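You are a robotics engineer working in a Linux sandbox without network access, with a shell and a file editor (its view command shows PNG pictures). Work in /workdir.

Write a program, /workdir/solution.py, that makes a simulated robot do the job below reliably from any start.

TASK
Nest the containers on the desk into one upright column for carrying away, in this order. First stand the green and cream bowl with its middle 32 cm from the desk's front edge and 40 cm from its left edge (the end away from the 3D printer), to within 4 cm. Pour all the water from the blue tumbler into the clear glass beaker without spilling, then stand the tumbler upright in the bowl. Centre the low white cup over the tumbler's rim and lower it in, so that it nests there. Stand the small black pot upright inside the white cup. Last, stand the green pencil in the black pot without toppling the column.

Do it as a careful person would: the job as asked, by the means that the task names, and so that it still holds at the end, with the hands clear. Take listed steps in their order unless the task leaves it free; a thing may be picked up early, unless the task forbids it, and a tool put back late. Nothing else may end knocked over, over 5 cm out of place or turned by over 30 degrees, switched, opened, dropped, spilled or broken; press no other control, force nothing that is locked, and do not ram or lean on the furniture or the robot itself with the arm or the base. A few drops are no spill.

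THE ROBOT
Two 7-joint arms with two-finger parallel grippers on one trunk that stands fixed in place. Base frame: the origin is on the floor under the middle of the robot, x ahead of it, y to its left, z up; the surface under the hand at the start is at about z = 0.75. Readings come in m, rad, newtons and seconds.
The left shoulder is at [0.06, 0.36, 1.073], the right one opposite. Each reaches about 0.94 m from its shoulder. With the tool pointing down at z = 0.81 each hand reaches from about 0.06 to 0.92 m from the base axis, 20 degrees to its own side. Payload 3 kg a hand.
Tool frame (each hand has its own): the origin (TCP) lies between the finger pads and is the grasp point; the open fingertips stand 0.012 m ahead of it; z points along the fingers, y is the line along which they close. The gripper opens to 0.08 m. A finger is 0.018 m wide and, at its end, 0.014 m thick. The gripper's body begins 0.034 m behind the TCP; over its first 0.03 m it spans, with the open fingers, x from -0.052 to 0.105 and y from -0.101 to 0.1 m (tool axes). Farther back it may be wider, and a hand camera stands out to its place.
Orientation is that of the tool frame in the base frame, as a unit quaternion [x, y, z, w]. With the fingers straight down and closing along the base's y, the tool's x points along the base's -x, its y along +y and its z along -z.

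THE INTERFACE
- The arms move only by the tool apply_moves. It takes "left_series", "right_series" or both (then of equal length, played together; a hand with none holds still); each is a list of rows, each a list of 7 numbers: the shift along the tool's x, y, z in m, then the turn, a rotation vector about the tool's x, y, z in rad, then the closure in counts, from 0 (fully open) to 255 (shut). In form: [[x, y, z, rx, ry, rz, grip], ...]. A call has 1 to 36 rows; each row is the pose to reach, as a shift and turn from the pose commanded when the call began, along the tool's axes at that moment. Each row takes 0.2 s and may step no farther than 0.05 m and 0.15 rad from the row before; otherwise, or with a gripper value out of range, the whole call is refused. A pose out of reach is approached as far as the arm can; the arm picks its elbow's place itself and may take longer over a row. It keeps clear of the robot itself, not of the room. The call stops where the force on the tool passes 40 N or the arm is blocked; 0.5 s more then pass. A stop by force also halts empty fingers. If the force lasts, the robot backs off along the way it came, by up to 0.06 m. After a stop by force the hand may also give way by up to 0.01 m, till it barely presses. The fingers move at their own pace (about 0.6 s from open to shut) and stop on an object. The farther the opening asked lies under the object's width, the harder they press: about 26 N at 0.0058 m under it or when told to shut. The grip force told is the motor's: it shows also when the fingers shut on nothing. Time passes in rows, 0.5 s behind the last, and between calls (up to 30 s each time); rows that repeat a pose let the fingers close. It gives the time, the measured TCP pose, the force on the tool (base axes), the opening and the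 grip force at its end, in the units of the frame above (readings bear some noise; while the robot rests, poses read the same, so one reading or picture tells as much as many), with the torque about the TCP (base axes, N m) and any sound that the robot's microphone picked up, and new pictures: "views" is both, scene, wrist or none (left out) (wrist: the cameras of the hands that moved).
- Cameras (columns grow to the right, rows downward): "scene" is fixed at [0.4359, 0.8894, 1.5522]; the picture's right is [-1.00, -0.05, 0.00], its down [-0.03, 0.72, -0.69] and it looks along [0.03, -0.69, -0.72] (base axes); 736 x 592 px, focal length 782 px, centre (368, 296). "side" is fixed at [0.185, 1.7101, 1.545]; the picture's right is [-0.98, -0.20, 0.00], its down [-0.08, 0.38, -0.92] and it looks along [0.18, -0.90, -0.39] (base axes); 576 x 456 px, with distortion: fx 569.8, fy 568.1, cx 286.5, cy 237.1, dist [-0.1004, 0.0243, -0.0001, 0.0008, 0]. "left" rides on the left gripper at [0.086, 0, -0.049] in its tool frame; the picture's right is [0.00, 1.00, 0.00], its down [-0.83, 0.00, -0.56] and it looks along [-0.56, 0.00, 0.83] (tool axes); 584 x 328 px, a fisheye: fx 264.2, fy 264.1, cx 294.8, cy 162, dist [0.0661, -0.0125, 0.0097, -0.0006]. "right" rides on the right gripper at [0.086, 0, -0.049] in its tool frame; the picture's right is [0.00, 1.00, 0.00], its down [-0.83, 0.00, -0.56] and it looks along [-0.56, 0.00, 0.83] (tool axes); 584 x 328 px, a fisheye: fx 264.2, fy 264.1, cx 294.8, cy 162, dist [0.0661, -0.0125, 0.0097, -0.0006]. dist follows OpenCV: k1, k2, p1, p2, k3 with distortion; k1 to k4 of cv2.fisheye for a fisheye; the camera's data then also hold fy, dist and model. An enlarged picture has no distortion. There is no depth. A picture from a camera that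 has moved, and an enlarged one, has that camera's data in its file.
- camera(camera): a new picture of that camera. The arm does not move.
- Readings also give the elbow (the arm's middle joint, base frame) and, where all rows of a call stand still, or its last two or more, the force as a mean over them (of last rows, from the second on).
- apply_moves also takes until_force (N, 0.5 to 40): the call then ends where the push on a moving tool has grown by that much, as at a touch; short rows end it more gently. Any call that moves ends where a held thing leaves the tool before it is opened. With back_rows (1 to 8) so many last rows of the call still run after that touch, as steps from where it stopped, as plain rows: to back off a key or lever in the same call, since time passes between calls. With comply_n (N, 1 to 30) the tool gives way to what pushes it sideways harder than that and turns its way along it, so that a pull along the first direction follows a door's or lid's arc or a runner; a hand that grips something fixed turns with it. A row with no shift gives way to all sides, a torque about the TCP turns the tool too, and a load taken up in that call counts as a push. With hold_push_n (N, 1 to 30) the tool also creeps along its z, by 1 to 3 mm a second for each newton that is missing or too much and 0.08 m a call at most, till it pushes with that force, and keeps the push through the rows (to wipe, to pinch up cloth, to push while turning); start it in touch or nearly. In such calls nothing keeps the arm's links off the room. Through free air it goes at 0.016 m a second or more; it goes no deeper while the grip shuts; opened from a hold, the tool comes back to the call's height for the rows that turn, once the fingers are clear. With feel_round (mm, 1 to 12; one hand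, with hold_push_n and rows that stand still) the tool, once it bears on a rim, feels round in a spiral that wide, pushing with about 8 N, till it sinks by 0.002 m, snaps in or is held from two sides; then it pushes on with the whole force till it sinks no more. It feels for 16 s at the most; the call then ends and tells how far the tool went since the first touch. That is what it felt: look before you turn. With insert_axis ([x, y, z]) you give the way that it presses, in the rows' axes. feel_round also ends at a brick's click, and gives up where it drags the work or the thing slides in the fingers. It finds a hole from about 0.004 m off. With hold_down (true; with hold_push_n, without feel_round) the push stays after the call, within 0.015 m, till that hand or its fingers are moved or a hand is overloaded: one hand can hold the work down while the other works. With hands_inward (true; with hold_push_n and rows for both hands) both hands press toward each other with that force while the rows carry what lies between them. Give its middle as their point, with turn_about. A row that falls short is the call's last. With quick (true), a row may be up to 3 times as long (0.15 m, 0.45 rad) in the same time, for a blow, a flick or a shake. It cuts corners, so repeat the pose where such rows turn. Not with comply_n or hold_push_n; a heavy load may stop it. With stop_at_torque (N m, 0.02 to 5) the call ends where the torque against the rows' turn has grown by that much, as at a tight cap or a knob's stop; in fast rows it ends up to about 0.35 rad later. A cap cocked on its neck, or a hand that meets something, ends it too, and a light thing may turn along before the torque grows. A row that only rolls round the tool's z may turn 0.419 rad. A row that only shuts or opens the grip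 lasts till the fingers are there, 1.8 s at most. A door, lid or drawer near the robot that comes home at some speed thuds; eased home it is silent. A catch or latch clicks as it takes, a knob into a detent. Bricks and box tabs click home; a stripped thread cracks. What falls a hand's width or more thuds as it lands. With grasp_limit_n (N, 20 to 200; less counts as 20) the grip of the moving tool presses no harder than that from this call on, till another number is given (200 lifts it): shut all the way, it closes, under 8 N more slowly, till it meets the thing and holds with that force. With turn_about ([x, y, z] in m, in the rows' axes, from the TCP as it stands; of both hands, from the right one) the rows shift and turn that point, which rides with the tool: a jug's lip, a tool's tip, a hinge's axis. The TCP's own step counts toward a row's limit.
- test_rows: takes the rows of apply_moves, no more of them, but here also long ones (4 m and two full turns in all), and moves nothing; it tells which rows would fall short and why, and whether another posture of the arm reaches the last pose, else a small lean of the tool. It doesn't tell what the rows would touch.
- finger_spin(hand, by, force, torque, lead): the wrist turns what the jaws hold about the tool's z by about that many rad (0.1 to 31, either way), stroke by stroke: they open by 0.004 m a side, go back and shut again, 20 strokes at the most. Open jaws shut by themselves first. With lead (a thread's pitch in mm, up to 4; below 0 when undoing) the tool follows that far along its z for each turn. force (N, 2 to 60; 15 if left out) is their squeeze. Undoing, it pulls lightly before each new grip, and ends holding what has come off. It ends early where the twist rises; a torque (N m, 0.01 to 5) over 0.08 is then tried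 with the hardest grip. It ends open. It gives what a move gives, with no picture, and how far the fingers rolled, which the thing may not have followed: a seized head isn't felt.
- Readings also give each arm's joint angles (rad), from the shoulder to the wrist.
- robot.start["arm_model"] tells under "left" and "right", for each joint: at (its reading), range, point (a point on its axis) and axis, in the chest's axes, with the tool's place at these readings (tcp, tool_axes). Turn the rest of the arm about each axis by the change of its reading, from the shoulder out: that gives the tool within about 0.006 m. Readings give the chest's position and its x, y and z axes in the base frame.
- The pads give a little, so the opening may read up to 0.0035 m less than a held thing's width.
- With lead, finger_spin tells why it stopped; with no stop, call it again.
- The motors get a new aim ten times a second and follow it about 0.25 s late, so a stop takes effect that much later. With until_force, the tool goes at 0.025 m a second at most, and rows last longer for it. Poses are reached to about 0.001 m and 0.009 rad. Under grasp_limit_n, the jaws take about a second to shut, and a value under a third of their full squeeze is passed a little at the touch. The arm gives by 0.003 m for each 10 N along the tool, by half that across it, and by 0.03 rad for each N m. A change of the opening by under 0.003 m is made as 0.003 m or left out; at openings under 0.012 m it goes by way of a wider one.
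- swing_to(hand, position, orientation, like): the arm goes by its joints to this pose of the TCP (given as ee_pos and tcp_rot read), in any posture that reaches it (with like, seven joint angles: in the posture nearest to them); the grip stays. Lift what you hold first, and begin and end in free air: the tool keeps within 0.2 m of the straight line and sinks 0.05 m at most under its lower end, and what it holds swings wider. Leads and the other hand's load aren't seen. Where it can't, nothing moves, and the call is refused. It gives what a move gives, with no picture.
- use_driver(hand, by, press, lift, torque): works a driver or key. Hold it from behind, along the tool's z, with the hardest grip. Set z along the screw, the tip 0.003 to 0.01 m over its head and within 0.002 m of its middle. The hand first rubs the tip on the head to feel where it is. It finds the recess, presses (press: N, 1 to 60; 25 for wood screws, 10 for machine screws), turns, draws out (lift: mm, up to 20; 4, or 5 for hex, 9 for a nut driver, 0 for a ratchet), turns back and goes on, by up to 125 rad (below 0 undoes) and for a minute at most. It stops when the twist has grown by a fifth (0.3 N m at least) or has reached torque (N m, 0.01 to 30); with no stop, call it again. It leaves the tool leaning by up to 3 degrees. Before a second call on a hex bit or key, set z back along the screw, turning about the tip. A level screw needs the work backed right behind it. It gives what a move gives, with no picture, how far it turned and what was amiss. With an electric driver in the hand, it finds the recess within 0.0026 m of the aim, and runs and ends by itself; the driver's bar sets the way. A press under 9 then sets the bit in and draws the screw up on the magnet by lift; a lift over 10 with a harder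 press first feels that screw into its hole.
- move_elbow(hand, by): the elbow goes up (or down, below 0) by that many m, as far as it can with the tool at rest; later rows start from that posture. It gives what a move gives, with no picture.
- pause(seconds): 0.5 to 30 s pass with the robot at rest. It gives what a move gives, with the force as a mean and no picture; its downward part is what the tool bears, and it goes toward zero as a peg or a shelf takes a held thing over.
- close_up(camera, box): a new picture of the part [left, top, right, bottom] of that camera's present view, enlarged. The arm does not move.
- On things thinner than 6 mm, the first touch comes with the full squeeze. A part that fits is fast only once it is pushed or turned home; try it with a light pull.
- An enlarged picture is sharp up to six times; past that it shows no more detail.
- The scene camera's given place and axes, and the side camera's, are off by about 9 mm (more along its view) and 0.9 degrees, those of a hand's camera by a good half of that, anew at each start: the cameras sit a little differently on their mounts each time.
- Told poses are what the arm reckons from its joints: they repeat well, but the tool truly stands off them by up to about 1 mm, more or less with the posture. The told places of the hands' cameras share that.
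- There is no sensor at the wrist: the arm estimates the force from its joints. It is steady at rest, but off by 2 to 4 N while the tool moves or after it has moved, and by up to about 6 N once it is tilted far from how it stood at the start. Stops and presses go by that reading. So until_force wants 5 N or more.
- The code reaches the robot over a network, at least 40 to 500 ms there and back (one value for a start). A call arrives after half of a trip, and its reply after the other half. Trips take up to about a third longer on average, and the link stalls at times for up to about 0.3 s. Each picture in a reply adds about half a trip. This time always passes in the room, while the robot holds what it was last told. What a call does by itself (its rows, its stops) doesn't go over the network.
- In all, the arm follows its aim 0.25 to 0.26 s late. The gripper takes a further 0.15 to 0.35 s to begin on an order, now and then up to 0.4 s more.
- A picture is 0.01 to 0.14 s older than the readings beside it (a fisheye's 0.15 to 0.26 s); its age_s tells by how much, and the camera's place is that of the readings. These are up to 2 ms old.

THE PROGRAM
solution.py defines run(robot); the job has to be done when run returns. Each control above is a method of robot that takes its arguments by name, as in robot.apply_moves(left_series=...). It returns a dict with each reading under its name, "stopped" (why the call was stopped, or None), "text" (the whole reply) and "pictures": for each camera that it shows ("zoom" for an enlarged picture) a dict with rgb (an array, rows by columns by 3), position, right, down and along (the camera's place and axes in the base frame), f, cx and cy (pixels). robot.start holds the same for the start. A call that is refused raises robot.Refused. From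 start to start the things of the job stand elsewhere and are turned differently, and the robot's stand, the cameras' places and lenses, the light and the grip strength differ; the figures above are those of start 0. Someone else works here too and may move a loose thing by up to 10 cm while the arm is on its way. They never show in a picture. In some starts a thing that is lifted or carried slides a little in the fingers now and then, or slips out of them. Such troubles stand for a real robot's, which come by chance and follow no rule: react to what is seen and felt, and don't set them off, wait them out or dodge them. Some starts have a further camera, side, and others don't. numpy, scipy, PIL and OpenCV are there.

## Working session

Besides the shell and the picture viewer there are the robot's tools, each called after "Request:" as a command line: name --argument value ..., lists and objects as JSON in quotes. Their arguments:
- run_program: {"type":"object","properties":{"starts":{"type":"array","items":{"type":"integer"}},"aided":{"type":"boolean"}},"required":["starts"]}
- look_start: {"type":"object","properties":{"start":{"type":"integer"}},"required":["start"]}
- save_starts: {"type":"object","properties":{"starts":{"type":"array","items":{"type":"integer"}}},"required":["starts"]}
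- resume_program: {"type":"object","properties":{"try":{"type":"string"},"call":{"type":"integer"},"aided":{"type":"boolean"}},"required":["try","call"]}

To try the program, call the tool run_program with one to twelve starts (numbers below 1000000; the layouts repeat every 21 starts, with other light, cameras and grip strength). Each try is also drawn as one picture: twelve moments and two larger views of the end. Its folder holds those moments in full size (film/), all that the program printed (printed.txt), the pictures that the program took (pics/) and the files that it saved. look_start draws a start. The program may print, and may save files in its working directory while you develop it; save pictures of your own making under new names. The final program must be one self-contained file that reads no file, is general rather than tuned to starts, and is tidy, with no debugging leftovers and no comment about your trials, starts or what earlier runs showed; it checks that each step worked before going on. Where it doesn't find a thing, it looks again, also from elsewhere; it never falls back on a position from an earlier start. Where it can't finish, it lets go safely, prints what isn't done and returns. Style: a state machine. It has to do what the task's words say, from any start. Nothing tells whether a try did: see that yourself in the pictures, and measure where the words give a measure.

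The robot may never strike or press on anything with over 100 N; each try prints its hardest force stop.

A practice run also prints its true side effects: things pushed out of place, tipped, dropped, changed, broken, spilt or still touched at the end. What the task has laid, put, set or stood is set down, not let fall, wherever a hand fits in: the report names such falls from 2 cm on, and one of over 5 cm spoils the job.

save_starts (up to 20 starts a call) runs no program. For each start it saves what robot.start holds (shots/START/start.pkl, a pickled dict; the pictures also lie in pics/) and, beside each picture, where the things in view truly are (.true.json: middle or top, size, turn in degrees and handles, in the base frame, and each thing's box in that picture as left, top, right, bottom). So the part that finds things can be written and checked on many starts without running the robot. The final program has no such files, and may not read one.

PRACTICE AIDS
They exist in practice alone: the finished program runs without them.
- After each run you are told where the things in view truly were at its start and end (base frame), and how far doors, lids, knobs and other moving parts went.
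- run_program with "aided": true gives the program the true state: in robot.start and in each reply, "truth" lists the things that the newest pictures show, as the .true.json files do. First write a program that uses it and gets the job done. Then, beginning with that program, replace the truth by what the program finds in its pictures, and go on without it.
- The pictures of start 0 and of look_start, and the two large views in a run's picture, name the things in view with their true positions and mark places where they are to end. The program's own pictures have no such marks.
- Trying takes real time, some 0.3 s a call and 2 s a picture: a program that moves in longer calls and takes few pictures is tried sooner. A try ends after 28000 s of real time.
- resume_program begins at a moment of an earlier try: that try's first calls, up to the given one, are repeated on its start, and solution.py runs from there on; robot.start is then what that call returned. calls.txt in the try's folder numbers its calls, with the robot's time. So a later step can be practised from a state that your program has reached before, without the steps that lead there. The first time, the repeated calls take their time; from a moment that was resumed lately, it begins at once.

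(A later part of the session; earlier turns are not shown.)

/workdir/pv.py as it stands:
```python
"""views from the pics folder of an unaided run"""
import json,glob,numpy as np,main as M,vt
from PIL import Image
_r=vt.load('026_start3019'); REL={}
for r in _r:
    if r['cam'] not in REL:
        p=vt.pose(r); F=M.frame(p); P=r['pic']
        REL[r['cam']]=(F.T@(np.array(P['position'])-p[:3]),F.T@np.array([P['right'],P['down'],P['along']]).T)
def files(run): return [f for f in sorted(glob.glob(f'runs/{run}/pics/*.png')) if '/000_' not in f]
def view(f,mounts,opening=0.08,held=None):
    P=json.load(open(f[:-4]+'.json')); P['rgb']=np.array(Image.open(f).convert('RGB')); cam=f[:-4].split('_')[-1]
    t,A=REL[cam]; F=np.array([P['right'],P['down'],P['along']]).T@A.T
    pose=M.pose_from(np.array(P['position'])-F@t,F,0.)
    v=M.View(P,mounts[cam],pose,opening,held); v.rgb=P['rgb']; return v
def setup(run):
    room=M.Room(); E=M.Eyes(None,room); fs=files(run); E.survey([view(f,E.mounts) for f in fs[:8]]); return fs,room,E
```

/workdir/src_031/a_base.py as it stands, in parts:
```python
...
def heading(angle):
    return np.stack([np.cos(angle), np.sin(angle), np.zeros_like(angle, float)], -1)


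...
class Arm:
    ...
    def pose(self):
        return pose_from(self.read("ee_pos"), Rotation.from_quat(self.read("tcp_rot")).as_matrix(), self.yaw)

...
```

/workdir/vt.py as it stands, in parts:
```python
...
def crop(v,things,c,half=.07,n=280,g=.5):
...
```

Request:
run_program --starts '[5000,5001,5002,5003,5004,5005,5006,5007,5008,5009,5010,5011]'

```text
start 5000: the program ran to its end; ended at 362 s after 160 calls; force stops 0; side effects: none; picture: runs/031_start5000/film.png
truly, at the start (base frame, m): bowl middle [0.727, -0.036, 0.783], turned -82.0 degrees; black desk top top [0.6, 0.07, 0.75], turned -90.0 degrees; water tumbler middle [0.446, 0.091, 0.798], turned 107.0 degrees; lab beaker middle [0.785, 0.144, 0.797], turned -119.0 degrees; bowl top [0.727, -0.036, 0.754], turned -82.0 degrees; desiccant cup middle [0.548, -0.034, 0.773], turned -66.0 degrees; printed pot middle [0.474, 0.173, 0.779], turned -90.0 degrees; silica cup top [0.548, -0.034, 0.754], turned -66.0 degrees; pencil middle [0.527, -0.174, 0.754], turned -108.0 degrees; tool stand top [0.474, 0.173, 0.754], turned -90.0 degrees; print head lead middle [0.566, -0.359, 1.046]; head end stop middle [0.555, -0.382, 0.942], slid to -0.0 (shut 0.0, open 0.002); rubber foot middle [0.86, -0.143, 1.242], turned -90.0 degrees; gantry end stop middle [0.613, -0.324, 0.886], slid to -0.0 (shut 0.0, open 0.002); gantry lead middle [0.711, -0.319, 0.896]; spray button middle [0.528, -0.24, 0.858], slid to -0.0 (shut 0.0, open 0.004)
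truly, at the end (base frame, m): bowl middle [0.622, 0.049, 0.783], turned -127.0 degrees; black desk top top [0.6, 0.07, 0.75], turned -90.0 degrees; water tumbler middle [0.624, 0.047, 0.802], turned 110.0 degrees; lab beaker middle [0.785, 0.144, 0.797], turned -119.0 degrees; bowl top [0.622, 0.049, 0.754], turned -127.0 degrees; desiccant cup middle [0.624, 0.046, 0.825], turned -70.0 degrees; printed pot middle [0.626, 0.048, 0.836], turned -89.0 degrees; silica cup top [0.624, 0.046, 0.807], turned -70.0 degrees; pencil middle [0.626, 0.062, 0.869], turned -100.0 degrees; tool stand top [0.626, 0.048, 0.811], turned -89.0 degrees; filament middle [0.556, -0.524, 1.144]; taped box flap middle [0.473, 0.787, 0.878], turned to 238.0 degrees (shut 0.0, open 255.0); home key middle [0.421, -0.677, 0.803], slid to -0.0 (shut 0.0, open 0.002); print key middle [0.439, -0.677, 0.811], slid to -0.0 (shut 0.0, open 0.002); file key middle [0.421, -0.709, 0.803], slid to -0.0 (shut 0.0, open 0.002); preheat key middle [0.439, -0.709, 0.811], slid to -0.0 (shut 0.0, open 0.002)
truly, parts that move: head end stop slides from 0 (shut) to 2 (open) mm: -0 at the start, -0 to -0 on the way, -0 at the end; gantry end stop slides from 0 (shut) to 2 (open) mm: -0 at the start, -0 to -0 on the way, -0 at the end; spray button slides from 0 (shut) to 4 (open) mm: -0 at the start, -0 to -0 on the way, -0 at the end; home key slides from 0 (shut) to 2 (open) mm: -0 at the start, -0 to -0 on the way, -0 at the end; print key slides from 0 (shut) to 2 (open) mm: -0 at the start, -0 to -0 on the way, -0 at the end; file key slides from 0 (shut) to 2 (open) mm: -0 at the start, -0 to -0 on the way, -0 at the end; taped box flap turns from 0 (shut) to 255 (open) degrees: 238 at the start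, 238 to 238 on the way, 238 at the end; preheat key slides from 0 (shut) to 2 (open) mm: -0 at the start, -0 to -0 on the way, -0 at the end
SURVEY
PLACE_BOWL
MAKE_ROOM
PLACE_BOWL
POUR
STAND_TUMBLER
NEST_CUP
STAND_POT
STAND_PENCIL
INSPECT
DONE
The column stands.

start 5001: the program ran to its end; ended at 435 s after 200 calls; force stops 0; side effects: none; picture: runs/031_start5001/film.png
truly, at the start (base frame, m): bowl middle [0.752, 0.015, 0.783], turned 14.0 degrees; black desk top top [0.6, 0.12, 0.75], turned -90.0 degrees; water tumbler middle [0.349, 0.006, 0.798], turned -7.0 degrees; lab beaker middle [0.448, 0.095, 0.797], turned 78.0 degrees; bowl top [0.752, 0.015, 0.754], turned 14.0 degrees; desiccant cup middle [0.592, 0.094, 0.773], turned -179.0 degrees; printed pot middle [0.415, 0.27, 0.779], turned -150.0 degrees; silica cup top [0.592, 0.094, 0.754], turned -179.0 degrees; pencil middle [0.527, -0.124, 0.754], turned -108.0 degrees; tool stand top [0.415, 0.27, 0.754], turned -150.0 degrees; print head lead middle [0.566, -0.309, 1.046]; gantry lead middle [0.711, -0.269, 0.896]; gantry end stop middle [0.613, -0.274, 0.886], slid to -0.0 (shut 0.0, open 0.002); head end stop middle [0.555, -0.332, 0.942], slid to -0.0 (shut 0.0, open 0.002); parts bin middle [0.913, -0.062, 1.262], turned -90.0 degrees; spray button middle [0.528, -0.19, 0.858], slid to -0.0 (shut 0.0, open 0.004)
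truly, at the end (base frame, m): bowl middle [0.62, 0.103, 0.783], turned -1.0 degrees; black desk top top [0.6, 0.12, 0.75], turned -90.0 degrees; water tumbler middle [0.622, 0.099, 0.802], turned -7.0 degrees; lab beaker middle [0.448, 0.095, 0.797], turned 78.0 degrees; bowl top [0.62, 0.103, 0.754], turned -1.0 degrees; desiccant cup middle [0.623, 0.099, 0.831], turned 178.0 degrees; printed pot middle [0.624, 0.094, 0.842], turned -145.0 degrees; silica cup top [0.624, 0.1, 0.813], turned 178.0 degrees; pencil middle [0.614, 0.085, 0.875], turned 59.0 degrees; tool stand top [0.625, 0.094, 0.817], turned -145.0 degrees; filament middle [0.556, -0.474, 1.144]; home key middle [0.421, -0.627, 0.803], slid to -0.0 (shut 0.0, open 0.002); print key middle [0.439, -0.627, 0.811], slid to -0.0 (shut 0.0, open 0.002); file key middle [0.421, -0.659, 0.803], slid to -0.0 (shut 0.0, open 0.002); preheat key middle [0.439, -0.659, 0.811], slid to -0.0 (shut 0.0, open 0.002); taped box flap middle [0.473, 0.837, 0.878], turned to 238.0 degrees (shut 0.0, open 255.0)
truly, parts that move: gantry end stop slides from 0 (shut) to 2 (open) mm: -0 at the start, -0 to -0 on the way, -0 at the end; head end stop slides from 0 (shut) to 2 (open) mm: -0 at the start, -0 to -0 on the way, -0 at the end; spray button slides from 0 (shut) to 4 (open) mm: -0 at the start, -0 to -0 on the way, -0 at the end; home key slides from 0 (shut) to 2 (open) mm: -0 at the start, -0 to -0 on the way, -0 at the end; print key slides from 0 (shut) to 2 (open) mm: -0 at the start, -0 to -0 on the way, -0 at the end; file key slides from 0 (shut) to 2 (open) mm: -0 at the start, -0 to -0 on the way, -0 at the end; preheat key slides from 0 (shut) to 2 (open) mm: -0 at the start, -0 to -0 on the way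, -0 at the end; taped box flap turns from 0 (shut) to 255 (open) degrees: 238 at the start, 238 to 238 on the way, 238 at the end
SURVEY
PLACE_BOWL
MAKE_ROOM
PLACE_BOWL
POUR
STAND_TUMBLER
NEST_CUP
STAND_POT
STAND_PENCIL
INSPECT
  setback: the column is not seen whole
RECOVER
SURVEY
STAND_PENCIL
INSPECT
DONE
The column stands.

start 5002: the program ran to its end; ended at 384 s after 149 calls; force stops 0; side effects: none; picture: runs/031_start5002/film.png
truly, at the start (base frame, m): bowl middle [0.727, -0.209, 0.783], turned -102.0 degrees; black desk top top [0.65, 0.02, 0.75], turned -90.0 degrees; water tumbler middle [0.395, 0.185, 0.798], turned 90.0 degrees; lab beaker middle [0.863, 0.068, 0.797], turned 88.0 degrees; bowl top [0.727, -0.209, 0.754], turned -102.0 degrees; desiccant cup middle [0.401, 0.051, 0.773], turned 126.0 degrees; printed pot middle [0.443, -0.11, 0.779], turned 129.0 degrees; silica cup top [0.401, 0.051, 0.754], turned 126.0 degrees; pencil middle [0.577, -0.224, 0.754], turned -108.0 degrees; tool stand top [0.443, -0.11, 0.754], turned 129.0 degrees; print head lead middle [0.615, -0.409, 1.046]; spray button middle [0.578, -0.29, 0.858], slid to -0.0 (shut 0.0, open 0.004); gantry end stop middle [0.663, -0.374, 0.886], slid to -0.0 (shut 0.0, open 0.002); print head middle [0.588, -0.478, 0.925], slid to 0.0 (shut 0.0, open 0.17); filament middle [0.606, -0.574, 1.144]; spray bottle middle [0.578, -0.29, 0.798], turned -142.0 degrees
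truly, at the end (base frame, m): bowl middle [0.665, 0.002, 0.783], turned -90.0 degrees; black desk top top [0.65, 0.02, 0.75], turned -90.0 degrees; water tumbler middle [0.665, 0.002, 0.802], turned -15.0 degrees; lab beaker middle [0.863, 0.068, 0.797], turned 88.0 degrees; bowl top [0.665, 0.002, 0.754], turned -90.0 degrees; desiccant cup middle [0.665, 0.002, 0.834], turned 126.0 degrees; printed pot middle [0.667, 0.002, 0.844], turned 129.0 degrees; silica cup top [0.665, 0.002, 0.815], turned 126.0 degrees; pencil middle [0.672, 0.014, 0.876], turned -112.0 degrees; tool stand top [0.667, 0.002, 0.819], turned 129.0 degrees; filament middle [0.606, -0.574, 1.144]; taped box flap middle [0.523, 0.737, 0.878], turned to 238.0 degrees (shut 0.0, open 255.0); home key middle [0.471, -0.727, 0.803], slid to -0.0 (shut 0.0, open 0.002); print head lead middle [0.615, -0.409, 1.046]; print head middle [0.588, -0.478, 0.925], slid to 0.0 (shut 0.0, open 0.17)
truly, parts that move: spray button slides from 0 (shut) to 4 (open) mm: -0 at the start, -0 to -0 on the way, -0 at the end; gantry end stop slides from 0 (shut) to 2 (open) mm: -0 at the start, -0 to -0 on the way, -0 at the end; print head slides from 0 (shut) to 170 (open) mm: 0 at the start, 0 to 0 on the way, 0 at the end; home key slides from 0 (shut) to 2 (open) mm: -0 at the start, -0 to -0 on the way, -0 at the end; right box flap turns from 0 (shut) to 255 (open) degrees: 246 at the start, 246 to 246 on the way, 246 at the end; taped box flap turns from 0 (shut) to 255 (open) degrees: 238 at the start, 238 to 238 on the way, 238 at the end; print key slides from 0 (shut) to 2 (open) mm: -0 at the start, -0 to -0 on the way, -0 at the end; printer power switch turns from -12 (shut) to 12 (open) degrees: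 -12 at the start, -12 to -12 on the way, -12 at the end
SURVEY
PLACE_BOWL
POUR
STAND_TUMBLER
NEST_CUP
STAND_POT
STAND_PENCIL
INSPECT
DONE
The column stands.

start 5003: the program ran to its end; ended at 658 s after 263 calls; force stops 0; side effects: none; picture: runs/031_start5003/film.png
truly, at the start (base frame, m): bowl middle [0.662, -0.063, 0.783], turned 81.0 degrees; black desk top top [0.6, 0.07, 0.75], turned -90.0 degrees; water tumbler middle [0.577, 0.214, 0.798], turned 13.0 degrees; lab beaker middle [0.784, 0.106, 0.797], turned -78.0 degrees; bowl top [0.662, -0.063, 0.754], turned 81.0 degrees; desiccant cup middle [0.508, 0.003, 0.773], turned -22.0 degrees; printed pot middle [0.494, 0.136, 0.779], turned 177.0 degrees; silica cup top [0.508, 0.003, 0.754], turned -22.0 degrees; pencil middle [0.527, -0.174, 0.754], turned -108.0 degrees; tool stand top [0.494, 0.136, 0.754], turned 177.0 degrees; print head lead middle [0.566, -0.359, 1.046]; rubber foot middle [0.86, -0.143, 1.242], turned -90.0 degrees; nut bag middle [0.897, -0.124, 1.252], turned -90.0 degrees; gantry lead middle [0.711, -0.319, 0.896]; parts bin middle [0.913, -0.112, 1.262], turned -90.0 degrees; head end stop middle [0.555, -0.382, 0.942], slid to -0.0 (shut 0.0, open 0.002)
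truly, at the end (base frame, m): bowl middle [0.635, 0.049, 0.783], turned 125.0 degrees; black desk top top [0.6, 0.07, 0.75], turned -90.0 degrees; water tumbler middle [0.636, 0.049, 0.802], turned -17.0 degrees; lab beaker middle [0.784, 0.106, 0.797], turned -78.0 degrees; bowl top [0.635, 0.049, 0.754], turned 125.0 degrees; desiccant cup middle [0.636, 0.049, 0.826], turned -17.0 degrees; printed pot middle [0.635, 0.05, 0.837], turned 177.0 degrees; silica cup top [0.636, 0.049, 0.808], turned -17.0 degrees; pencil middle [0.626, 0.041, 0.87], turned 36.0 degrees; tool stand top [0.635, 0.05, 0.812], turned 177.0 degrees; filament middle [0.556, -0.524, 1.144]; taped box flap middle [0.473, 0.787, 0.878], turned to 238.0 degrees (shut 0.0, open 255.0); home key middle [0.421, -0.677, 0.803], slid to -0.0 (shut 0.0, open 0.002); print key middle [0.439, -0.677, 0.811], slid to -0.0 (shut 0.0, open 0.002); file key middle [0.421, -0.709, 0.803], slid to -0.0 (shut 0.0, open 0.002); preheat key middle [0.439, -0.709, 0.811], slid to -0.0 (shut 0.0, open 0.002)
truly, parts that move: head end stop slides from 0 (shut) to 2 (open) mm: -0 at the start, -0 to -0 on the way, -0 at the end; home key slides from 0 (shut) to 2 (open) mm: -0 at the start, -0 to -0 on the way, -0 at the end; print key slides from 0 (shut) to 2 (open) mm: -0 at the start, -0 to -0 on the way, -0 at the end; file key slides from 0 (shut) to 2 (open) mm: -0 at the start, -0 to -0 on the way, -0 at the end; taped box flap turns from 0 (shut) to 255 (open) degrees: 238 at the start, 238 to 238 on the way, 238 at the end; preheat key slides from 0 (shut) to 2 (open) mm: -0 at the start, -0 to -0 on the way, -0 at the end; spray button slides from 0 (shut) to 4 (open) mm: -0 at the start, -0 to -0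 on the way, -0 at the end; gantry end stop slides from 0 (shut) to 2 (open) mm: -0 at the start, -0 to -0 on the way, -0 at the end
SURVEY
PLACE_BOWL
POUR
STAND_TUMBLER
NEST_CUP
STAND_POT
STAND_PENCIL
INSPECT
  setback: the column is not seen whole
RECOVER
SURVEY
STAND_UP
  setback: no arm has a clear grip on the pot
RECOVER
SURVEY
STAND_UP
  setback: no arm has a clear grip on the pot
RECOVER
SURVEY
STAND_UP
  setback: no arm has a clear grip on the pot
RECOVER
SURVEY
STAND_UP
  setback: no arm has a clear grip on the pot
RECOVER
SURVEY
STAND_UP
  setback: no arm has a clear grip on the pot
RECOVER
SURVEY
STAND_UP
  setback: no arm has a clear grip on the pot
GIVE_UP
Not done: the pot is not in the column; the pencil is not in the column.

start 5004: the program ran to its end; ended at 320 s after 139 calls; force stops 0; side effects: none; picture: runs/031_start5004/film.png
truly, at the start (base frame, m): bowl middle [0.825, -0.088, 0.783], turned -90.0 degrees; black desk top top [0.7, 0.07, 0.75], turned -90.0 degrees; water tumbler middle [0.452, 0.11, 0.798], turned 101.0 degrees; lab beaker middle [0.488, 0.27, 0.797], turned -19.0 degrees; bowl top [0.825, -0.088, 0.754], turned -90.0 degrees; desiccant cup middle [0.497, -0.24, 0.773], turned -8.0 degrees; printed pot middle [0.584, 0.023, 0.779], turned 94.0 degrees; silica cup top [0.497, -0.24, 0.754], turned -8.0 degrees; pencil middle [0.627, -0.174, 0.754], turned -108.0 degrees; tool stand top [0.584, 0.023, 0.754], turned 94.0 degrees; print head lead middle [0.666, -0.359, 1.046]; filament middle [0.656, -0.524, 1.144]; print head middle [0.638, -0.428, 0.925], slid to 0.0 (shut 0.0, open 0.17); spray button middle [0.628, -0.24, 0.858], slid to -0.0 (shut 0.0, open 0.004); printer gantry middle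 [0.69, -0.458, 0.941], slid to -0.0 (shut 0.0, open 0.2); gantry end stop middle [0.713, -0.324, 0.886], slid to -0.0 (shut 0.0, open 0.002)
truly, at the end (base frame, m): bowl middle [0.72, 0.044, 0.783], turned -94.0 degrees; black desk top top [0.7, 0.07, 0.75], turned -90.0 degrees; water tumbler middle [0.721, 0.044, 0.802], turned 57.0 degrees; lab beaker middle [0.488, 0.27, 0.797], turned -19.0 degrees; bowl top [0.72, 0.044, 0.754], turned -94.0 degrees; desiccant cup middle [0.721, 0.043, 0.834], turned -9.0 degrees; printed pot middle [0.719, 0.044, 0.844], turned 94.0 degrees; silica cup top [0.721, 0.043, 0.815], turned -9.0 degrees; pencil middle [0.718, 0.057, 0.876], turned -86.0 degrees; tool stand top [0.719, 0.043, 0.819], turned 94.0 degrees; filament middle [0.656, -0.524, 1.144]
truly, parts that move: print head slides from 0 (shut) to 170 (open) mm: 0 at the start, 0 to 0 on the way, 0 at the end; spray button slides from 0 (shut) to 4 (open) mm: -0 at the start, -0 to -0 on the way, -0 at the end; printer gantry slides from 0 (shut) to 200 (open) mm: -0 at the start, -0 to -0 on the way, -0 at the end; gantry end stop slides from 0 (shut) to 2 (open) mm: -0 at the start, -0 to -0 on the way, -0 at the end; head end stop slides from 0 (shut) to 2 (open) mm: -0 at the start, -0 to -0 on the way, -0 at the end; printer power switch turns from -12 (shut) to 12 (open) degrees: -12 at the start, -12 to -12 on the way, -12 at the end
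SURVEY
PLACE_BOWL
POUR
STAND_TUMBLER
NEST_CUP
STAND_POT
STAND_PENCIL
INSPECT
DONE
The column stands.

start 5005: the program ran to its end; ended at 299 s after 144 calls; force stops 0; side effects: none; picture: runs/031_start5005/film.png
truly, at the start (base frame, m): bowl middle [0.753, -0.072, 0.783], turned -65.0 degrees; black desk top top [0.65, 0.02, 0.75], turned -90.0 degrees; water tumbler middle [0.423, 0.146, 0.798], turned -158.0 degrees; lab beaker middle [0.688, 0.318, 0.797], turned -150.0 degrees; bowl top [0.753, -0.072, 0.754], turned -65.0 degrees; desiccant cup middle [0.492, -0.027, 0.773], turned -115.0 degrees; printed pot middle [0.478, -0.291, 0.779], turned 152.0 degrees; silica cup top [0.492, -0.027, 0.754], turned -115.0 degrees; pencil middle [0.577, -0.224, 0.754], turned -108.0 degrees; tool stand top [0.478, -0.291, 0.754], turned 152.0 degrees; print head lead middle [0.615, -0.409, 1.046]; tape roll middle [0.941, 0.176, 1.262], turned -90.0 degrees; wooden block middle [0.954, 0.178, 1.24], turned -90.0 degrees; parts bin middle [0.963, 0.174, 1.262], turned -90.0 degrees; head end stop middle [0.605, -0.432, 0.942], slid to -0.0 (shut 0.0, open 0.002); spray button middle [0.578, -0.29, 0.858], slid to -0.0 (shut 0.0, open 0.004)
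truly, at the end (base frame, m): bowl middle [0.67, 0.002, 0.783], turned -63.0 degrees; black desk top top [0.65, 0.02, 0.75], turned -90.0 degrees; water tumbler middle [0.671, 0.003, 0.802], turned 158.0 degrees; lab beaker middle [0.688, 0.318, 0.797], turned -150.0 degrees; bowl top [0.67, 0.002, 0.754], turned -63.0 degrees; desiccant cup middle [0.672, 0.003, 0.833], turned -117.0 degrees; printed pot middle [0.671, 0.006, 0.843], turned 150.0 degrees; silica cup top [0.672, 0.002, 0.814], turned -117.0 degrees; pencil middle [0.664, 0.015, 0.877], turned -58.0 degrees; tool stand top [0.672, 0.006, 0.818], turned 150.0 degrees; filament middle [0.606, -0.574, 1.144]; taped box flap middle [0.523, 0.737, 0.878], turned to 238.0 degrees (shut 0.0, open 255.0); print head lead middle [0.615, -0.409, 1.046]; home key middle [0.471, -0.727, 0.803], slid to -0.0 (shut 0.0, open 0.002)
truly, parts that move: head end stop slides from 0 (shut) to 2 (open) mm: -0 at the start, -0 to -0 on the way, -0 at the end; spray button slides from 0 (shut) to 4 (open) mm: -0 at the start, -0 to -0 on the way, -0 at the end; home key slides from 0 (shut) to 2 (open) mm: -0 at the start, -0 to -0 on the way, -0 at the end; print head slides from 0 (shut) to 170 (open) mm: 0 at the start, 0 to 0 on the way, 0 at the end; taped box flap turns from 0 (shut) to 255 (open) degrees: 238 at the start, 238 to 238 on the way, 238 at the end; print key slides from 0 (shut) to 2 (open) mm: -0 at the start, -0 to -0 on the way, -0 at the end; gantry end stop slides from 0 (shut) to 2 (open) mm: -0 at the start, -0 to -0 on the way, -0 at the end; printer power switch turns from -12 (shut) to 12 (open) degrees: -12 at the start, -12 to -12 on the way, -12 at the end
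SURVEY
PLACE_BOWL
POUR
STAND_TUMBLER
NEST_CUP
STAND_POT
STAND_PENCIL
INSPECT
DONE
The column stands.

start 5006: the program ran to its end; ended at 304 s after 143 calls; force stops 0; side effects: none; picture: runs/031_start5006/film.png
truly, at the start (base frame, m): bowl middle [0.827, -0.093, 0.783], turned 25.0 degrees; black desk top top [0.7, 0.12, 0.75], turned -90.0 degrees; water tumbler middle [0.513, 0.314, 0.798], turned 15.0 degrees; lab beaker middle [0.77, 0.449, 0.797], turned 128.0 degrees; bowl top [0.827, -0.093, 0.754], turned 25.0 degrees; desiccant cup middle [0.636, 0.207, 0.773], turned -82.0 degrees; printed pot middle [0.508, 0.205, 0.779], turned 97.0 degrees; silica cup top [0.636, 0.207, 0.754], turned -82.0 degrees; pencil middle [0.627, -0.124, 0.754], turned -108.0 degrees; tool stand top [0.508, 0.205, 0.754], turned 97.0 degrees; print head lead middle [0.666, -0.309, 1.046]; spray button middle [0.628, -0.19, 0.858], slid to -0.0 (shut 0.0, open 0.004); filament middle [0.656, -0.474, 1.144]; rubber foot middle [0.96, -0.093, 1.242], turned -90.0 degrees; print head middle [0.638, -0.378, 0.925], slid to 0.0 (shut 0.0, open 0.17); spray bottle middle [0.628, -0.19, 0.798], turned -142.0 degrees
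truly, at the end (base frame, m): bowl middle [0.715, 0.088, 0.783], turned -40.0 degrees; black desk top top [0.7, 0.12, 0.75], turned -90.0 degrees; water tumbler middle [0.715, 0.09, 0.802], turned -45.0 degrees; lab beaker middle [0.77, 0.449, 0.797], turned 128.0 degrees; bowl top [0.715, 0.088, 0.754], turned -40.0 degrees; desiccant cup middle [0.715, 0.09, 0.833], turned -82.0 degrees; printed pot middle [0.716, 0.09, 0.844], turned 91.0 degrees; silica cup top [0.715, 0.089, 0.815], turned -82.0 degrees; pencil middle [0.716, 0.103, 0.876], turned -88.0 degrees; tool stand top [0.716, 0.09, 0.819], turned 91.0 degrees; filament middle [0.656, -0.474, 1.144]
truly, parts that move: spray button slides from 0 (shut) to 4 (open) mm: -0 at the start, -0 to -0 on the way, -0 at the end; print head slides from 0 (shut) to 170 (open) mm: 0 at the start, 0 to 0 on the way, 0 at the end; gantry end stop slides from 0 (shut) to 2 (open) mm: -0 at the start, -0 to -0 on the way, -0 at the end; head end stop slides from 0 (shut) to 2 (open) mm: -0 at the start, -0 to -0 on the way, -0 at the end; printer power switch turns from -12 (shut) to 12 (open) degrees: -12 at the start, -12 to -12 on the way, -12 at the end; right box flap turns from 0 (shut) to 255 (open) degrees: 246 at the start, 246 to 246 on the way, 246 at the end
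SURVEY
PLACE_BOWL
POUR
STAND_TUMBLER
NEST_CUP
STAND_POT
STAND_PENCIL
INSPECT
DONE
The column stands.

start 5007: the program ran to its end; ended at 763 s after 267 calls; force stops 0; side effects: none; picture: runs/031_start5007/film.png
truly, at the start (base frame, m): bowl middle [0.798, 0.058, 0.783], turned -149.0 degrees; black desk top top [0.7, 0.12, 0.75], turned -90.0 degrees; water tumbler middle [0.506, 0.285, 0.798], turned 118.0 degrees; lab beaker middle [0.751, 0.39, 0.797], turned 119.0 degrees; bowl top [0.798, 0.058, 0.754], turned -149.0 degrees; desiccant cup middle [0.533, 0.006, 0.773], turned 110.0 degrees; printed pot middle [0.438, 0.192, 0.779], turned 80.0 degrees; silica cup top [0.533, 0.006, 0.754], turned 110.0 degrees; pencil middle [0.627, -0.124, 0.754], turned -108.0 degrees; tool stand top [0.438, 0.192, 0.754], turned 80.0 degrees; print head lead middle [0.666, -0.309, 1.046]; spray button middle [0.628, -0.19, 0.858], slid to -0.0 (shut 0.0, open 0.004); gantry end stop middle [0.713, -0.274, 0.886], slid to -0.0 (shut 0.0, open 0.002); spray bottle middle [0.628, -0.19, 0.798], turned -142.0 degrees; print head middle [0.638, -0.378, 0.925], slid to 0.0 (shut 0.0, open 0.17); gantry lead middle [0.811, -0.269, 0.896]
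truly, at the end (base frame, m): bowl middle [0.723, 0.099, 0.783], turned -161.0 degrees; black desk top top [0.7, 0.12, 0.75], turned -90.0 degrees; water tumbler middle [0.724, 0.101, 0.802], turned 88.0 degrees; lab beaker middle [0.751, 0.39, 0.797], turned 119.0 degrees; bowl top [0.723, 0.099, 0.754], turned -161.0 degrees; desiccant cup middle [0.724, 0.101, 0.825], turned 114.0 degrees; printed pot middle [0.728, 0.102, 0.835], turned 78.0 degrees; silica cup top [0.724, 0.101, 0.806], turned 114.0 degrees; pencil middle [0.715, 0.098, 0.873], turned 28.0 degrees; tool stand top [0.728, 0.102, 0.81], turned 78.0 degrees; filament middle [0.656, -0.474, 1.144]
truly, parts that move: spray button slides from 0 (shut) to 4 (open) mm: -0 at the start, -0 to -0 on the way, -0 at the end; gantry end stop slides from 0 (shut) to 2 (open) mm: -0 at the start, -0 to -0 on the way, -0 at the end; print head slides from 0 (shut) to 170 (open) mm: 0 at the start, 0 to 0 on the way, 0 at the end; head end stop slides from 0 (shut) to 2 (open) mm: -0 at the start, -0 to -0 on the way, -0 at the end; printer power switch turns from -12 (shut) to 12 (open) degrees: -12 at the start, -12 to -12 on the way, -12 at the end
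SURVEY
PLACE_BOWL
POUR
STAND_TUMBLER
NEST_CUP
STAND_POT
STAND_PENCIL
INSPECT
  setback: the column is not seen whole
RECOVER
SURVEY
STAND_UP
  setback: no arm has a clear grip on the pot
RECOVER
SURVEY
STAND_UP
  setback: no arm has a clear grip on the pot
RECOVER
SURVEY
STAND_UP
  setback: no arm has a clear grip on the pot
RECOVER
SURVEY
STAND_UP
  setback: no arm has a clear grip on the pot
RECOVER
SURVEY
STAND_UP
  setback: no arm has a clear grip on the pot
RECOVER
SURVEY
STAND_UP
  setback: no arm has a clear grip on the pot
GIVE_UP
Not done: the pot is not in the column; the pencil is not in the column.

start 5008: the program ran to its end; ended at 316 s after 144 calls; force stops 0; side effects: none; picture: runs/031_start5008/film.png
truly, at the start (base frame, m): bowl middle [0.754, -0.069, 0.783], turned -120.0 degrees; black desk top top [0.6, 0.07, 0.75], turned -90.0 degrees; water tumbler middle [0.411, 0.025, 0.798], turned -89.0 degrees; lab beaker middle [0.664, 0.364, 0.797], turned -78.0 degrees; bowl top [0.754, -0.069, 0.754], turned -120.0 degrees; desiccant cup middle [0.545, -0.04, 0.773], turned -149.0 degrees; printed pot middle [0.346, 0.133, 0.779], turned -160.0 degrees; silica cup top [0.545, -0.04, 0.754], turned -149.0 degrees; pencil middle [0.527, -0.174, 0.754], turned -108.0 degrees; tool stand top [0.346, 0.133, 0.754], turned -160.0 degrees; print head lead middle [0.566, -0.359, 1.046]; nut bag middle [0.897, -0.124, 1.252], turned -90.0 degrees; parts bin middle [0.913, -0.112, 1.262], turned -90.0 degrees; head end stop middle [0.555, -0.382, 0.942], slid to -0.0 (shut 0.0, open 0.002); spray button middle [0.528, -0.24, 0.858], slid to -0.0 (shut 0.0, open 0.004); gantry end stop middle [0.613, -0.324, 0.886], slid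 to -0.0 (shut 0.0, open 0.002)
truly, at the end (base frame, m): bowl middle [0.626, 0.058, 0.783], turned -124.0 degrees; black desk top top [0.6, 0.07, 0.75], turned -90.0 degrees; water tumbler middle [0.625, 0.061, 0.802], turned -108.0 degrees; lab beaker middle [0.664, 0.364, 0.797], turned -78.0 degrees; bowl top [0.626, 0.058, 0.754], turned -124.0 degrees; desiccant cup middle [0.626, 0.061, 0.833], turned -150.0 degrees; printed pot middle [0.627, 0.062, 0.843], turned -158.0 degrees; silica cup top [0.626, 0.062, 0.814], turned -150.0 degrees; pencil middle [0.616, 0.054, 0.877], turned 44.0 degrees; tool stand top [0.627, 0.062, 0.818], turned -158.0 degrees; filament middle [0.556, -0.524, 1.144]; taped box flap middle [0.473, 0.787, 0.878], turned to 238.0 degrees (shut 0.0, open 255.0); home key middle [0.421, -0.677, 0.803], slid to -0.0 (shut 0.0, open 0.002); print key middle [0.439, -0.677, 0.811], slid to -0.0 (shut 0.0, open 0.002); file key middle [0.421, -0.709, 0.803], slid to -0.0 (shut 0.0, open 0.002); preheat key middle [0.439, -0.709, 0.811], slid to -0.0 (shut 0.0, open 0.002)
truly, parts that move: head end stop slides from 0 (shut) to 2 (open) mm: -0 at the start, -0 to -0 on the way, -0 at the end; spray button slides from 0 (shut) to 4 (open) mm: -0 at the start, -0 to -0 on the way, -0 at the end; gantry end stop slides from 0 (shut) to 2 (open) mm: -0 at the start, -0 to -0 on the way, -0 at the end; home key slides from 0 (shut) to 2 (open) mm: -0 at the start, -0 to -0 on the way, -0 at the end; print key slides from 0 (shut) to 2 (open) mm: -0 at the start, -0 to -0 on the way, -0 at the end; file key slides from 0 (shut) to 2 (open) mm: -0 at the start, -0 to -0 on the way, -0 at the end; preheat key slides from 0 (shut) to 2 (open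) mm: -0 at the start, -0 to -0 on the way, -0 at the end; taped box flap turns from 0 (shut) to 255 (open) degrees: 238 at the start, 238 to 238 on the way, 238 at the end
SURVEY
PLACE_BOWL
POUR
STAND_TUMBLER
NEST_CUP
STAND_POT
STAND_PENCIL
INSPECT
DONE
The column stands.

start 5009: the program ran to its end; ended at 312 s after 144 calls; force stops 0; side effects: none; picture: runs/031_start5009/film.png
truly, at the start (base frame, m): bowl middle [0.762, -0.053, 0.783], turned -90.0 degrees; black desk top top [0.65, 0.12, 0.75], turned -90.0 degrees; water tumbler middle [0.529, 0.166, 0.798], turned 73.0 degrees; lab beaker middle [0.513, 0.292, 0.797], turned 17.0 degrees; bowl top [0.762, -0.053, 0.754], turned -90.0 degrees; desiccant cup middle [0.425, 0.073, 0.773], turned -70.0 degrees; printed pot middle [0.505, -0.129, 0.779], turned 19.0 degrees; silica cup top [0.425, 0.073, 0.754], turned -70.0 degrees; pencil middle [0.577, -0.124, 0.754], turned -108.0 degrees; tool stand top [0.505, -0.129, 0.754], turned 19.0 degrees; print head lead middle [0.616, -0.309, 1.046]; head end stop middle [0.605, -0.332, 0.942], slid to -0.0 (shut 0.0, open 0.002); filament middle [0.606, -0.474, 1.144]; spray button middle [0.578, -0.19, 0.858], slid to -0.0 (shut 0.0, open 0.004); gantry end stop middle [0.663, -0.274, 0.886], slid to -0.0 (shut 0.0, open 0.002); print head middle [0.588, -0.378, 0.925], slid to 0.0 (shut 0.0, open 0.17)
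truly, at the end (base frame, m): bowl middle [0.673, 0.102, 0.783], turned -133.0 degrees; black desk top top [0.65, 0.12, 0.75], turned -90.0 degrees; water tumbler middle [0.674, 0.102, 0.802], turned 58.0 degrees; lab beaker middle [0.513, 0.292, 0.797], turned 17.0 degrees; bowl top [0.673, 0.102, 0.754], turned -133.0 degrees; desiccant cup middle [0.674, 0.102, 0.825], turned -71.0 degrees; printed pot middle [0.674, 0.104, 0.835], turned 21.0 degrees; silica cup top [0.675, 0.102, 0.807], turned -71.0 degrees; pencil middle [0.665, 0.096, 0.869], turned 43.0 degrees; tool stand top [0.674, 0.104, 0.81], turned 21.0 degrees; filament middle [0.606, -0.474, 1.144]; home key middle [0.471, -0.627, 0.803], slid to -0.0 (shut 0.0, open 0.002); file key middle [0.471, -0.659, 0.803], slid to -0.0 (shut 0.0, open 0.002); print key middle [0.489, -0.627, 0.811], slid to -0.0 (shut 0.0, open 0.002); preheat key middle [0.489, -0.659, 0.811], slid to -0.0 (shut 0.0, open 0.002)
truly, parts that move: head end stop slides from 0 (shut) to 2 (open) mm: -0 at the start, -0 to -0 on the way, -0 at the end; spray button slides from 0 (shut) to 4 (open) mm: -0 at the start, -0 to -0 on the way, -0 at the end; gantry end stop slides from 0 (shut) to 2 (open) mm: -0 at the start, -0 to -0 on the way, -0 at the end; print head slides from 0 (shut) to 170 (open) mm: 0 at the start, 0 to 0 on the way, 0 at the end; home key slides from 0 (shut) to 2 (open) mm: -0 at the start, -0 to -0 on the way, -0 at the end; file key slides from 0 (shut) to 2 (open) mm: -0 at the start, -0 to -0 on the way, -0 at the end; print key slides from 0 (shut) to 2 (open) mm: -0 at the start, -0 to -0 on the way, -0 at the end; preheat key slides from 0 (shut) to 2 (open) mm: -0 at the start, -0 to -0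 on the way, -0 at the end
SURVEY
PLACE_BOWL
POUR
STAND_TUMBLER
NEST_CUP
STAND_POT
STAND_PENCIL
INSPECT
DONE
The column stands.

start 5010: the program ran to its end; ended at 354 s after 154 calls; force stops 0; side effects: none; picture: runs/031_start5010/film.png
truly, at the start (base frame, m): bowl middle [0.767, -0.096, 0.783], turned 172.0 degrees; black desk top top [0.65, 0.12, 0.75], turned -90.0 degrees; water tumbler middle [0.427, 0.171, 0.798], turned 91.0 degrees; lab beaker middle [0.61, 0.292, 0.797], turned -82.0 degrees; bowl top [0.767, -0.096, 0.754], turned 172.0 degrees; desiccant cup middle [0.582, 0.05, 0.773], turned 174.0 degrees; printed pot middle [0.504, -0.056, 0.779], turned 159.0 degrees; silica cup top [0.582, 0.05, 0.754], turned 174.0 degrees; pencil middle [0.577, -0.124, 0.754], turned -108.0 degrees; tool stand top [0.504, -0.056, 0.754], turned 159.0 degrees; print head lead middle [0.616, -0.309, 1.046]; filament middle [0.606, -0.474, 1.144]; gantry end stop middle [0.663, -0.274, 0.886], slid to -0.0 (shut 0.0, open 0.002); spray button middle [0.578, -0.19, 0.858], slid to -0.0 (shut 0.0, open 0.004); gantry lead middle [0.761, -0.269, 0.896]; parts bin middle [0.963, -0.062, 1.262], turned -90.0 degrees
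truly, at the end (base frame, m): bowl middle [0.669, 0.101, 0.783], turned 173.0 degrees; black desk top top [0.65, 0.12, 0.75], turned -90.0 degrees; water tumbler middle [0.666, 0.101, 0.802], turned 76.0 degrees; lab beaker middle [0.61, 0.292, 0.797], turned -82.0 degrees; bowl top [0.669, 0.101, 0.754], turned 173.0 degrees; desiccant cup middle [0.666, 0.101, 0.833], turned -172.0 degrees; printed pot middle [0.664, 0.099, 0.843], turned 159.0 degrees; silica cup top [0.666, 0.101, 0.814], turned -172.0 degrees; pencil middle [0.654, 0.09, 0.877], turned 55.0 degrees; tool stand top [0.664, 0.099, 0.818], turned 159.0 degrees; filament middle [0.606, -0.474, 1.144]; home key middle [0.471, -0.627, 0.803], slid to -0.0 (shut 0.0, open 0.002); file key middle [0.471, -0.659, 0.803], slid to -0.0 (shut 0.0, open 0.002); print key middle [0.489, -0.627, 0.811], slid to -0.0 (shut 0.0, open 0.002); preheat key middle [0.489, -0.659, 0.811], slid to -0.0 (shut 0.0, open 0.002)
truly, parts that move: gantry end stop slides from 0 (shut) to 2 (open) mm: -0 at the start, -0 to -0 on the way, -0 at the end; spray button slides from 0 (shut) to 4 (open) mm: -0 at the start, -0 to -0 on the way, -0 at the end; home key slides from 0 (shut) to 2 (open) mm: -0 at the start, -0 to -0 on the way, -0 at the end; file key slides from 0 (shut) to 2 (open) mm: -0 at the start, -0 to -0 on the way, -0 at the end; print key slides from 0 (shut) to 2 (open) mm: -0 at the start, -0 to -0 on the way, -0 at the end; preheat key slides from 0 (shut) to 2 (open) mm: -0 at the start, -0 to -0 on the way, -0 at the end; print head slides from 0 (shut) to 170 (open) mm: 0 at the start, 0 to 0 on the way, 0 at the end; head end stop slides from 0 (shut) to 2 (open) mm: -0 at the start, -0 to -0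 on the way, -0 at the end
SURVEY
PLACE_BOWL
MAKE_ROOM
PLACE_BOWL
POUR
STAND_TUMBLER
NEST_CUP
STAND_POT
STAND_PENCIL
INSPECT
DONE
The column stands.

start 5011: the program ran to its end; ended at 634 s after 304 calls; force stops 0; side effects: none; picture: runs/031_start5011/film.png
truly, at the start (base frame, m): bowl middle [0.72, -0.149, 0.783], turned -153.0 degrees; black desk top top [0.6, 0.07, 0.75], turned -90.0 degrees; water tumbler middle [0.394, 0.137, 0.798], turned 66.0 degrees; lab beaker middle [0.65, 0.272, 0.797], turned -133.0 degrees; bowl top [0.72, -0.149, 0.754], turned -153.0 degrees; desiccant cup middle [0.375, -0.244, 0.773], turned 45.0 degrees; printed pot middle [0.46, -0.177, 0.779], turned -13.0 degrees; silica cup top [0.375, -0.244, 0.754], turned 45.0 degrees; pencil middle [0.527, -0.174, 0.754], turned -108.0 degrees; tool stand top [0.46, -0.177, 0.754], turned -13.0 degrees; print head lead middle [0.566, -0.359, 1.046]; parts bin middle [0.913, 0.224, 1.262], turned -90.0 degrees; filament middle [0.556, -0.524, 1.144]; printed test tower middle [0.82, 0.37, 0.871], turned -90.0 degrees; spray button middle [0.528, -0.24, 0.858], slid to -0.0 (shut 0.0, open 0.004); print head middle [0.538, -0.428, 0.925], slid to 0.0 (shut 0.0, open 0.17)
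truly, at the end (base frame, m): bowl middle [0.622, 0.054, 0.783], turned -150.0 degrees; black desk top top [0.6, 0.07, 0.75], turned -90.0 degrees; water tumbler middle [0.627, 0.056, 0.802], turned 73.0 degrees; lab beaker middle [0.65, 0.272, 0.797], turned -133.0 degrees; bowl top [0.622, 0.054, 0.754], turned -150.0 degrees; desiccant cup middle [0.628, 0.056, 0.824], turned 47.0 degrees; printed pot middle [0.63, 0.06, 0.835], turned 3.0 degrees; silica cup top [0.628, 0.056, 0.806], turned 47.0 degrees; pencil middle [0.599, 0.184, 0.754], turned 2.0 degrees; tool stand top [0.63, 0.06, 0.81], turned 3.0 degrees; filament middle [0.556, -0.524, 1.144]; taped box flap middle [0.473, 0.787, 0.878], turned to 238.0 degrees (shut 0.0, open 255.0); home key middle [0.421, -0.677, 0.803], slid to -0.0 (shut 0.0, open 0.002); print key middle [0.439, -0.677, 0.811], slid to -0.0 (shut 0.0, open 0.002); file key middle [0.421, -0.709, 0.803], slid to -0.0 (shut 0.0, open 0.002); preheat key middle [0.439, -0.709, 0.811], slid to -0.0 (shut 0.0, open 0.002)
truly, parts that move: spray button slides from 0 (shut) to 4 (open) mm: -0 at the start, -0 to -0 on the way, -0 at the end; print head slides from 0 (shut) to 170 (open) mm: 0 at the start, 0 to 0 on the way, 0 at the end; home key slides from 0 (shut) to 2 (open) mm: -0 at the start, -0 to -0 on the way, -0 at the end; print key slides from 0 (shut) to 2 (open) mm: -0 at the start, -0 to -0 on the way, -0 at the end; file key slides from 0 (shut) to 2 (open) mm: -0 at the start, -0 to -0 on the way, -0 at the end; taped box flap turns from 0 (shut) to 255 (open) degrees: 238 at the start, 238 to 238 on the way, 238 at the end; preheat key slides from 0 (shut) to 2 (open) mm: -0 at the start, -0 to -0 on the way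, -0 at the end; gantry end stop slides from 0 (shut) to 2 (open) mm: -0 at the start, -0 to -0 on the way, -0 at the end
SURVEY
PLACE_BOWL
POUR
STAND_TUMBLER
NEST_CUP
STAND_POT
STAND_PENCIL
INSPECT
  setback: the column is not seen whole
RECOVER
SURVEY
STAND_PENCIL
  setback: the pencil met something on the way down
RECOVER
SURVEY
STAND_PENCIL
  setback: the pencil met something on the way down
RECOVER
SURVEY
STAND_PENCIL
  setback: no arm has a clear grip on the pencil
RECOVER
SURVEY
STAND_PENCIL
  setback: no arm has a clear grip on the pencil
RECOVER
SURVEY
STAND_PENCIL
  setback: no arm has a clear grip on the pencil
RECOVER
SURVEY
STAND_PENCIL
  setback: no arm has a clear grip on the pencil
GIVE_UP
Not done: the pencil is not in the column.
```

```bash
cd /workdir && cat > t53.py <<'E'
import pv,vt,sys,json,numpy as np,main as M,cv2
rows=[]
for run in sys.argv[1:]:
    fs=pv.files(run); V=[pv.view(f,{'left':np.zeros(6),'right':np.zeros(6)}) for f in fs]
    k=next(i for i,v in enumerate(V) if i>20 and abs(v.pose[2]-1.03)<.003 and abs(v.pose[4])<.02 and abs(V[i+1].pose[2]-1.03)<.003)
    print(run,k,[f.split('/')[-1] for f in fs[k-2:k+2]],np.degrees(V[k-1].pose[3:]).round())
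    c=V[k].pose[:3]+.05*M.heading(V[k].pose[3]); c[2]=.86
    rows.append(np.hstack([cv2.resize(V[k-1].rgb[...,::-1],(498,280))]+[vt.crop(v,[],c,half=.065,g=.8) for v in V[k:k+2]]))
cv2.imwrite('o.png',np.vstack(rows))
E
python t53.py 031_start5001 031_start5003 031_start5007 031_start5011
```

```text
031_start5001 53 ['174_left.png', '177_left.png', '185_left.png', '187_left.png'] [-105.  -75.    1.]
031_start5003 46 ['149_left.png', '152_left.png', '160_left.png', '162_left.png'] [-120.  -75.   -1.]
031_start5007 48 ['158_left.png', '160_left.png', '168_left.png', '170_left.png'] [-121.  -75.   -0.]
031_start5011 47 ['145_left.png', '148_left.png', '156_left.png', '158_left.png'] [-121.  -75.    1.]
```

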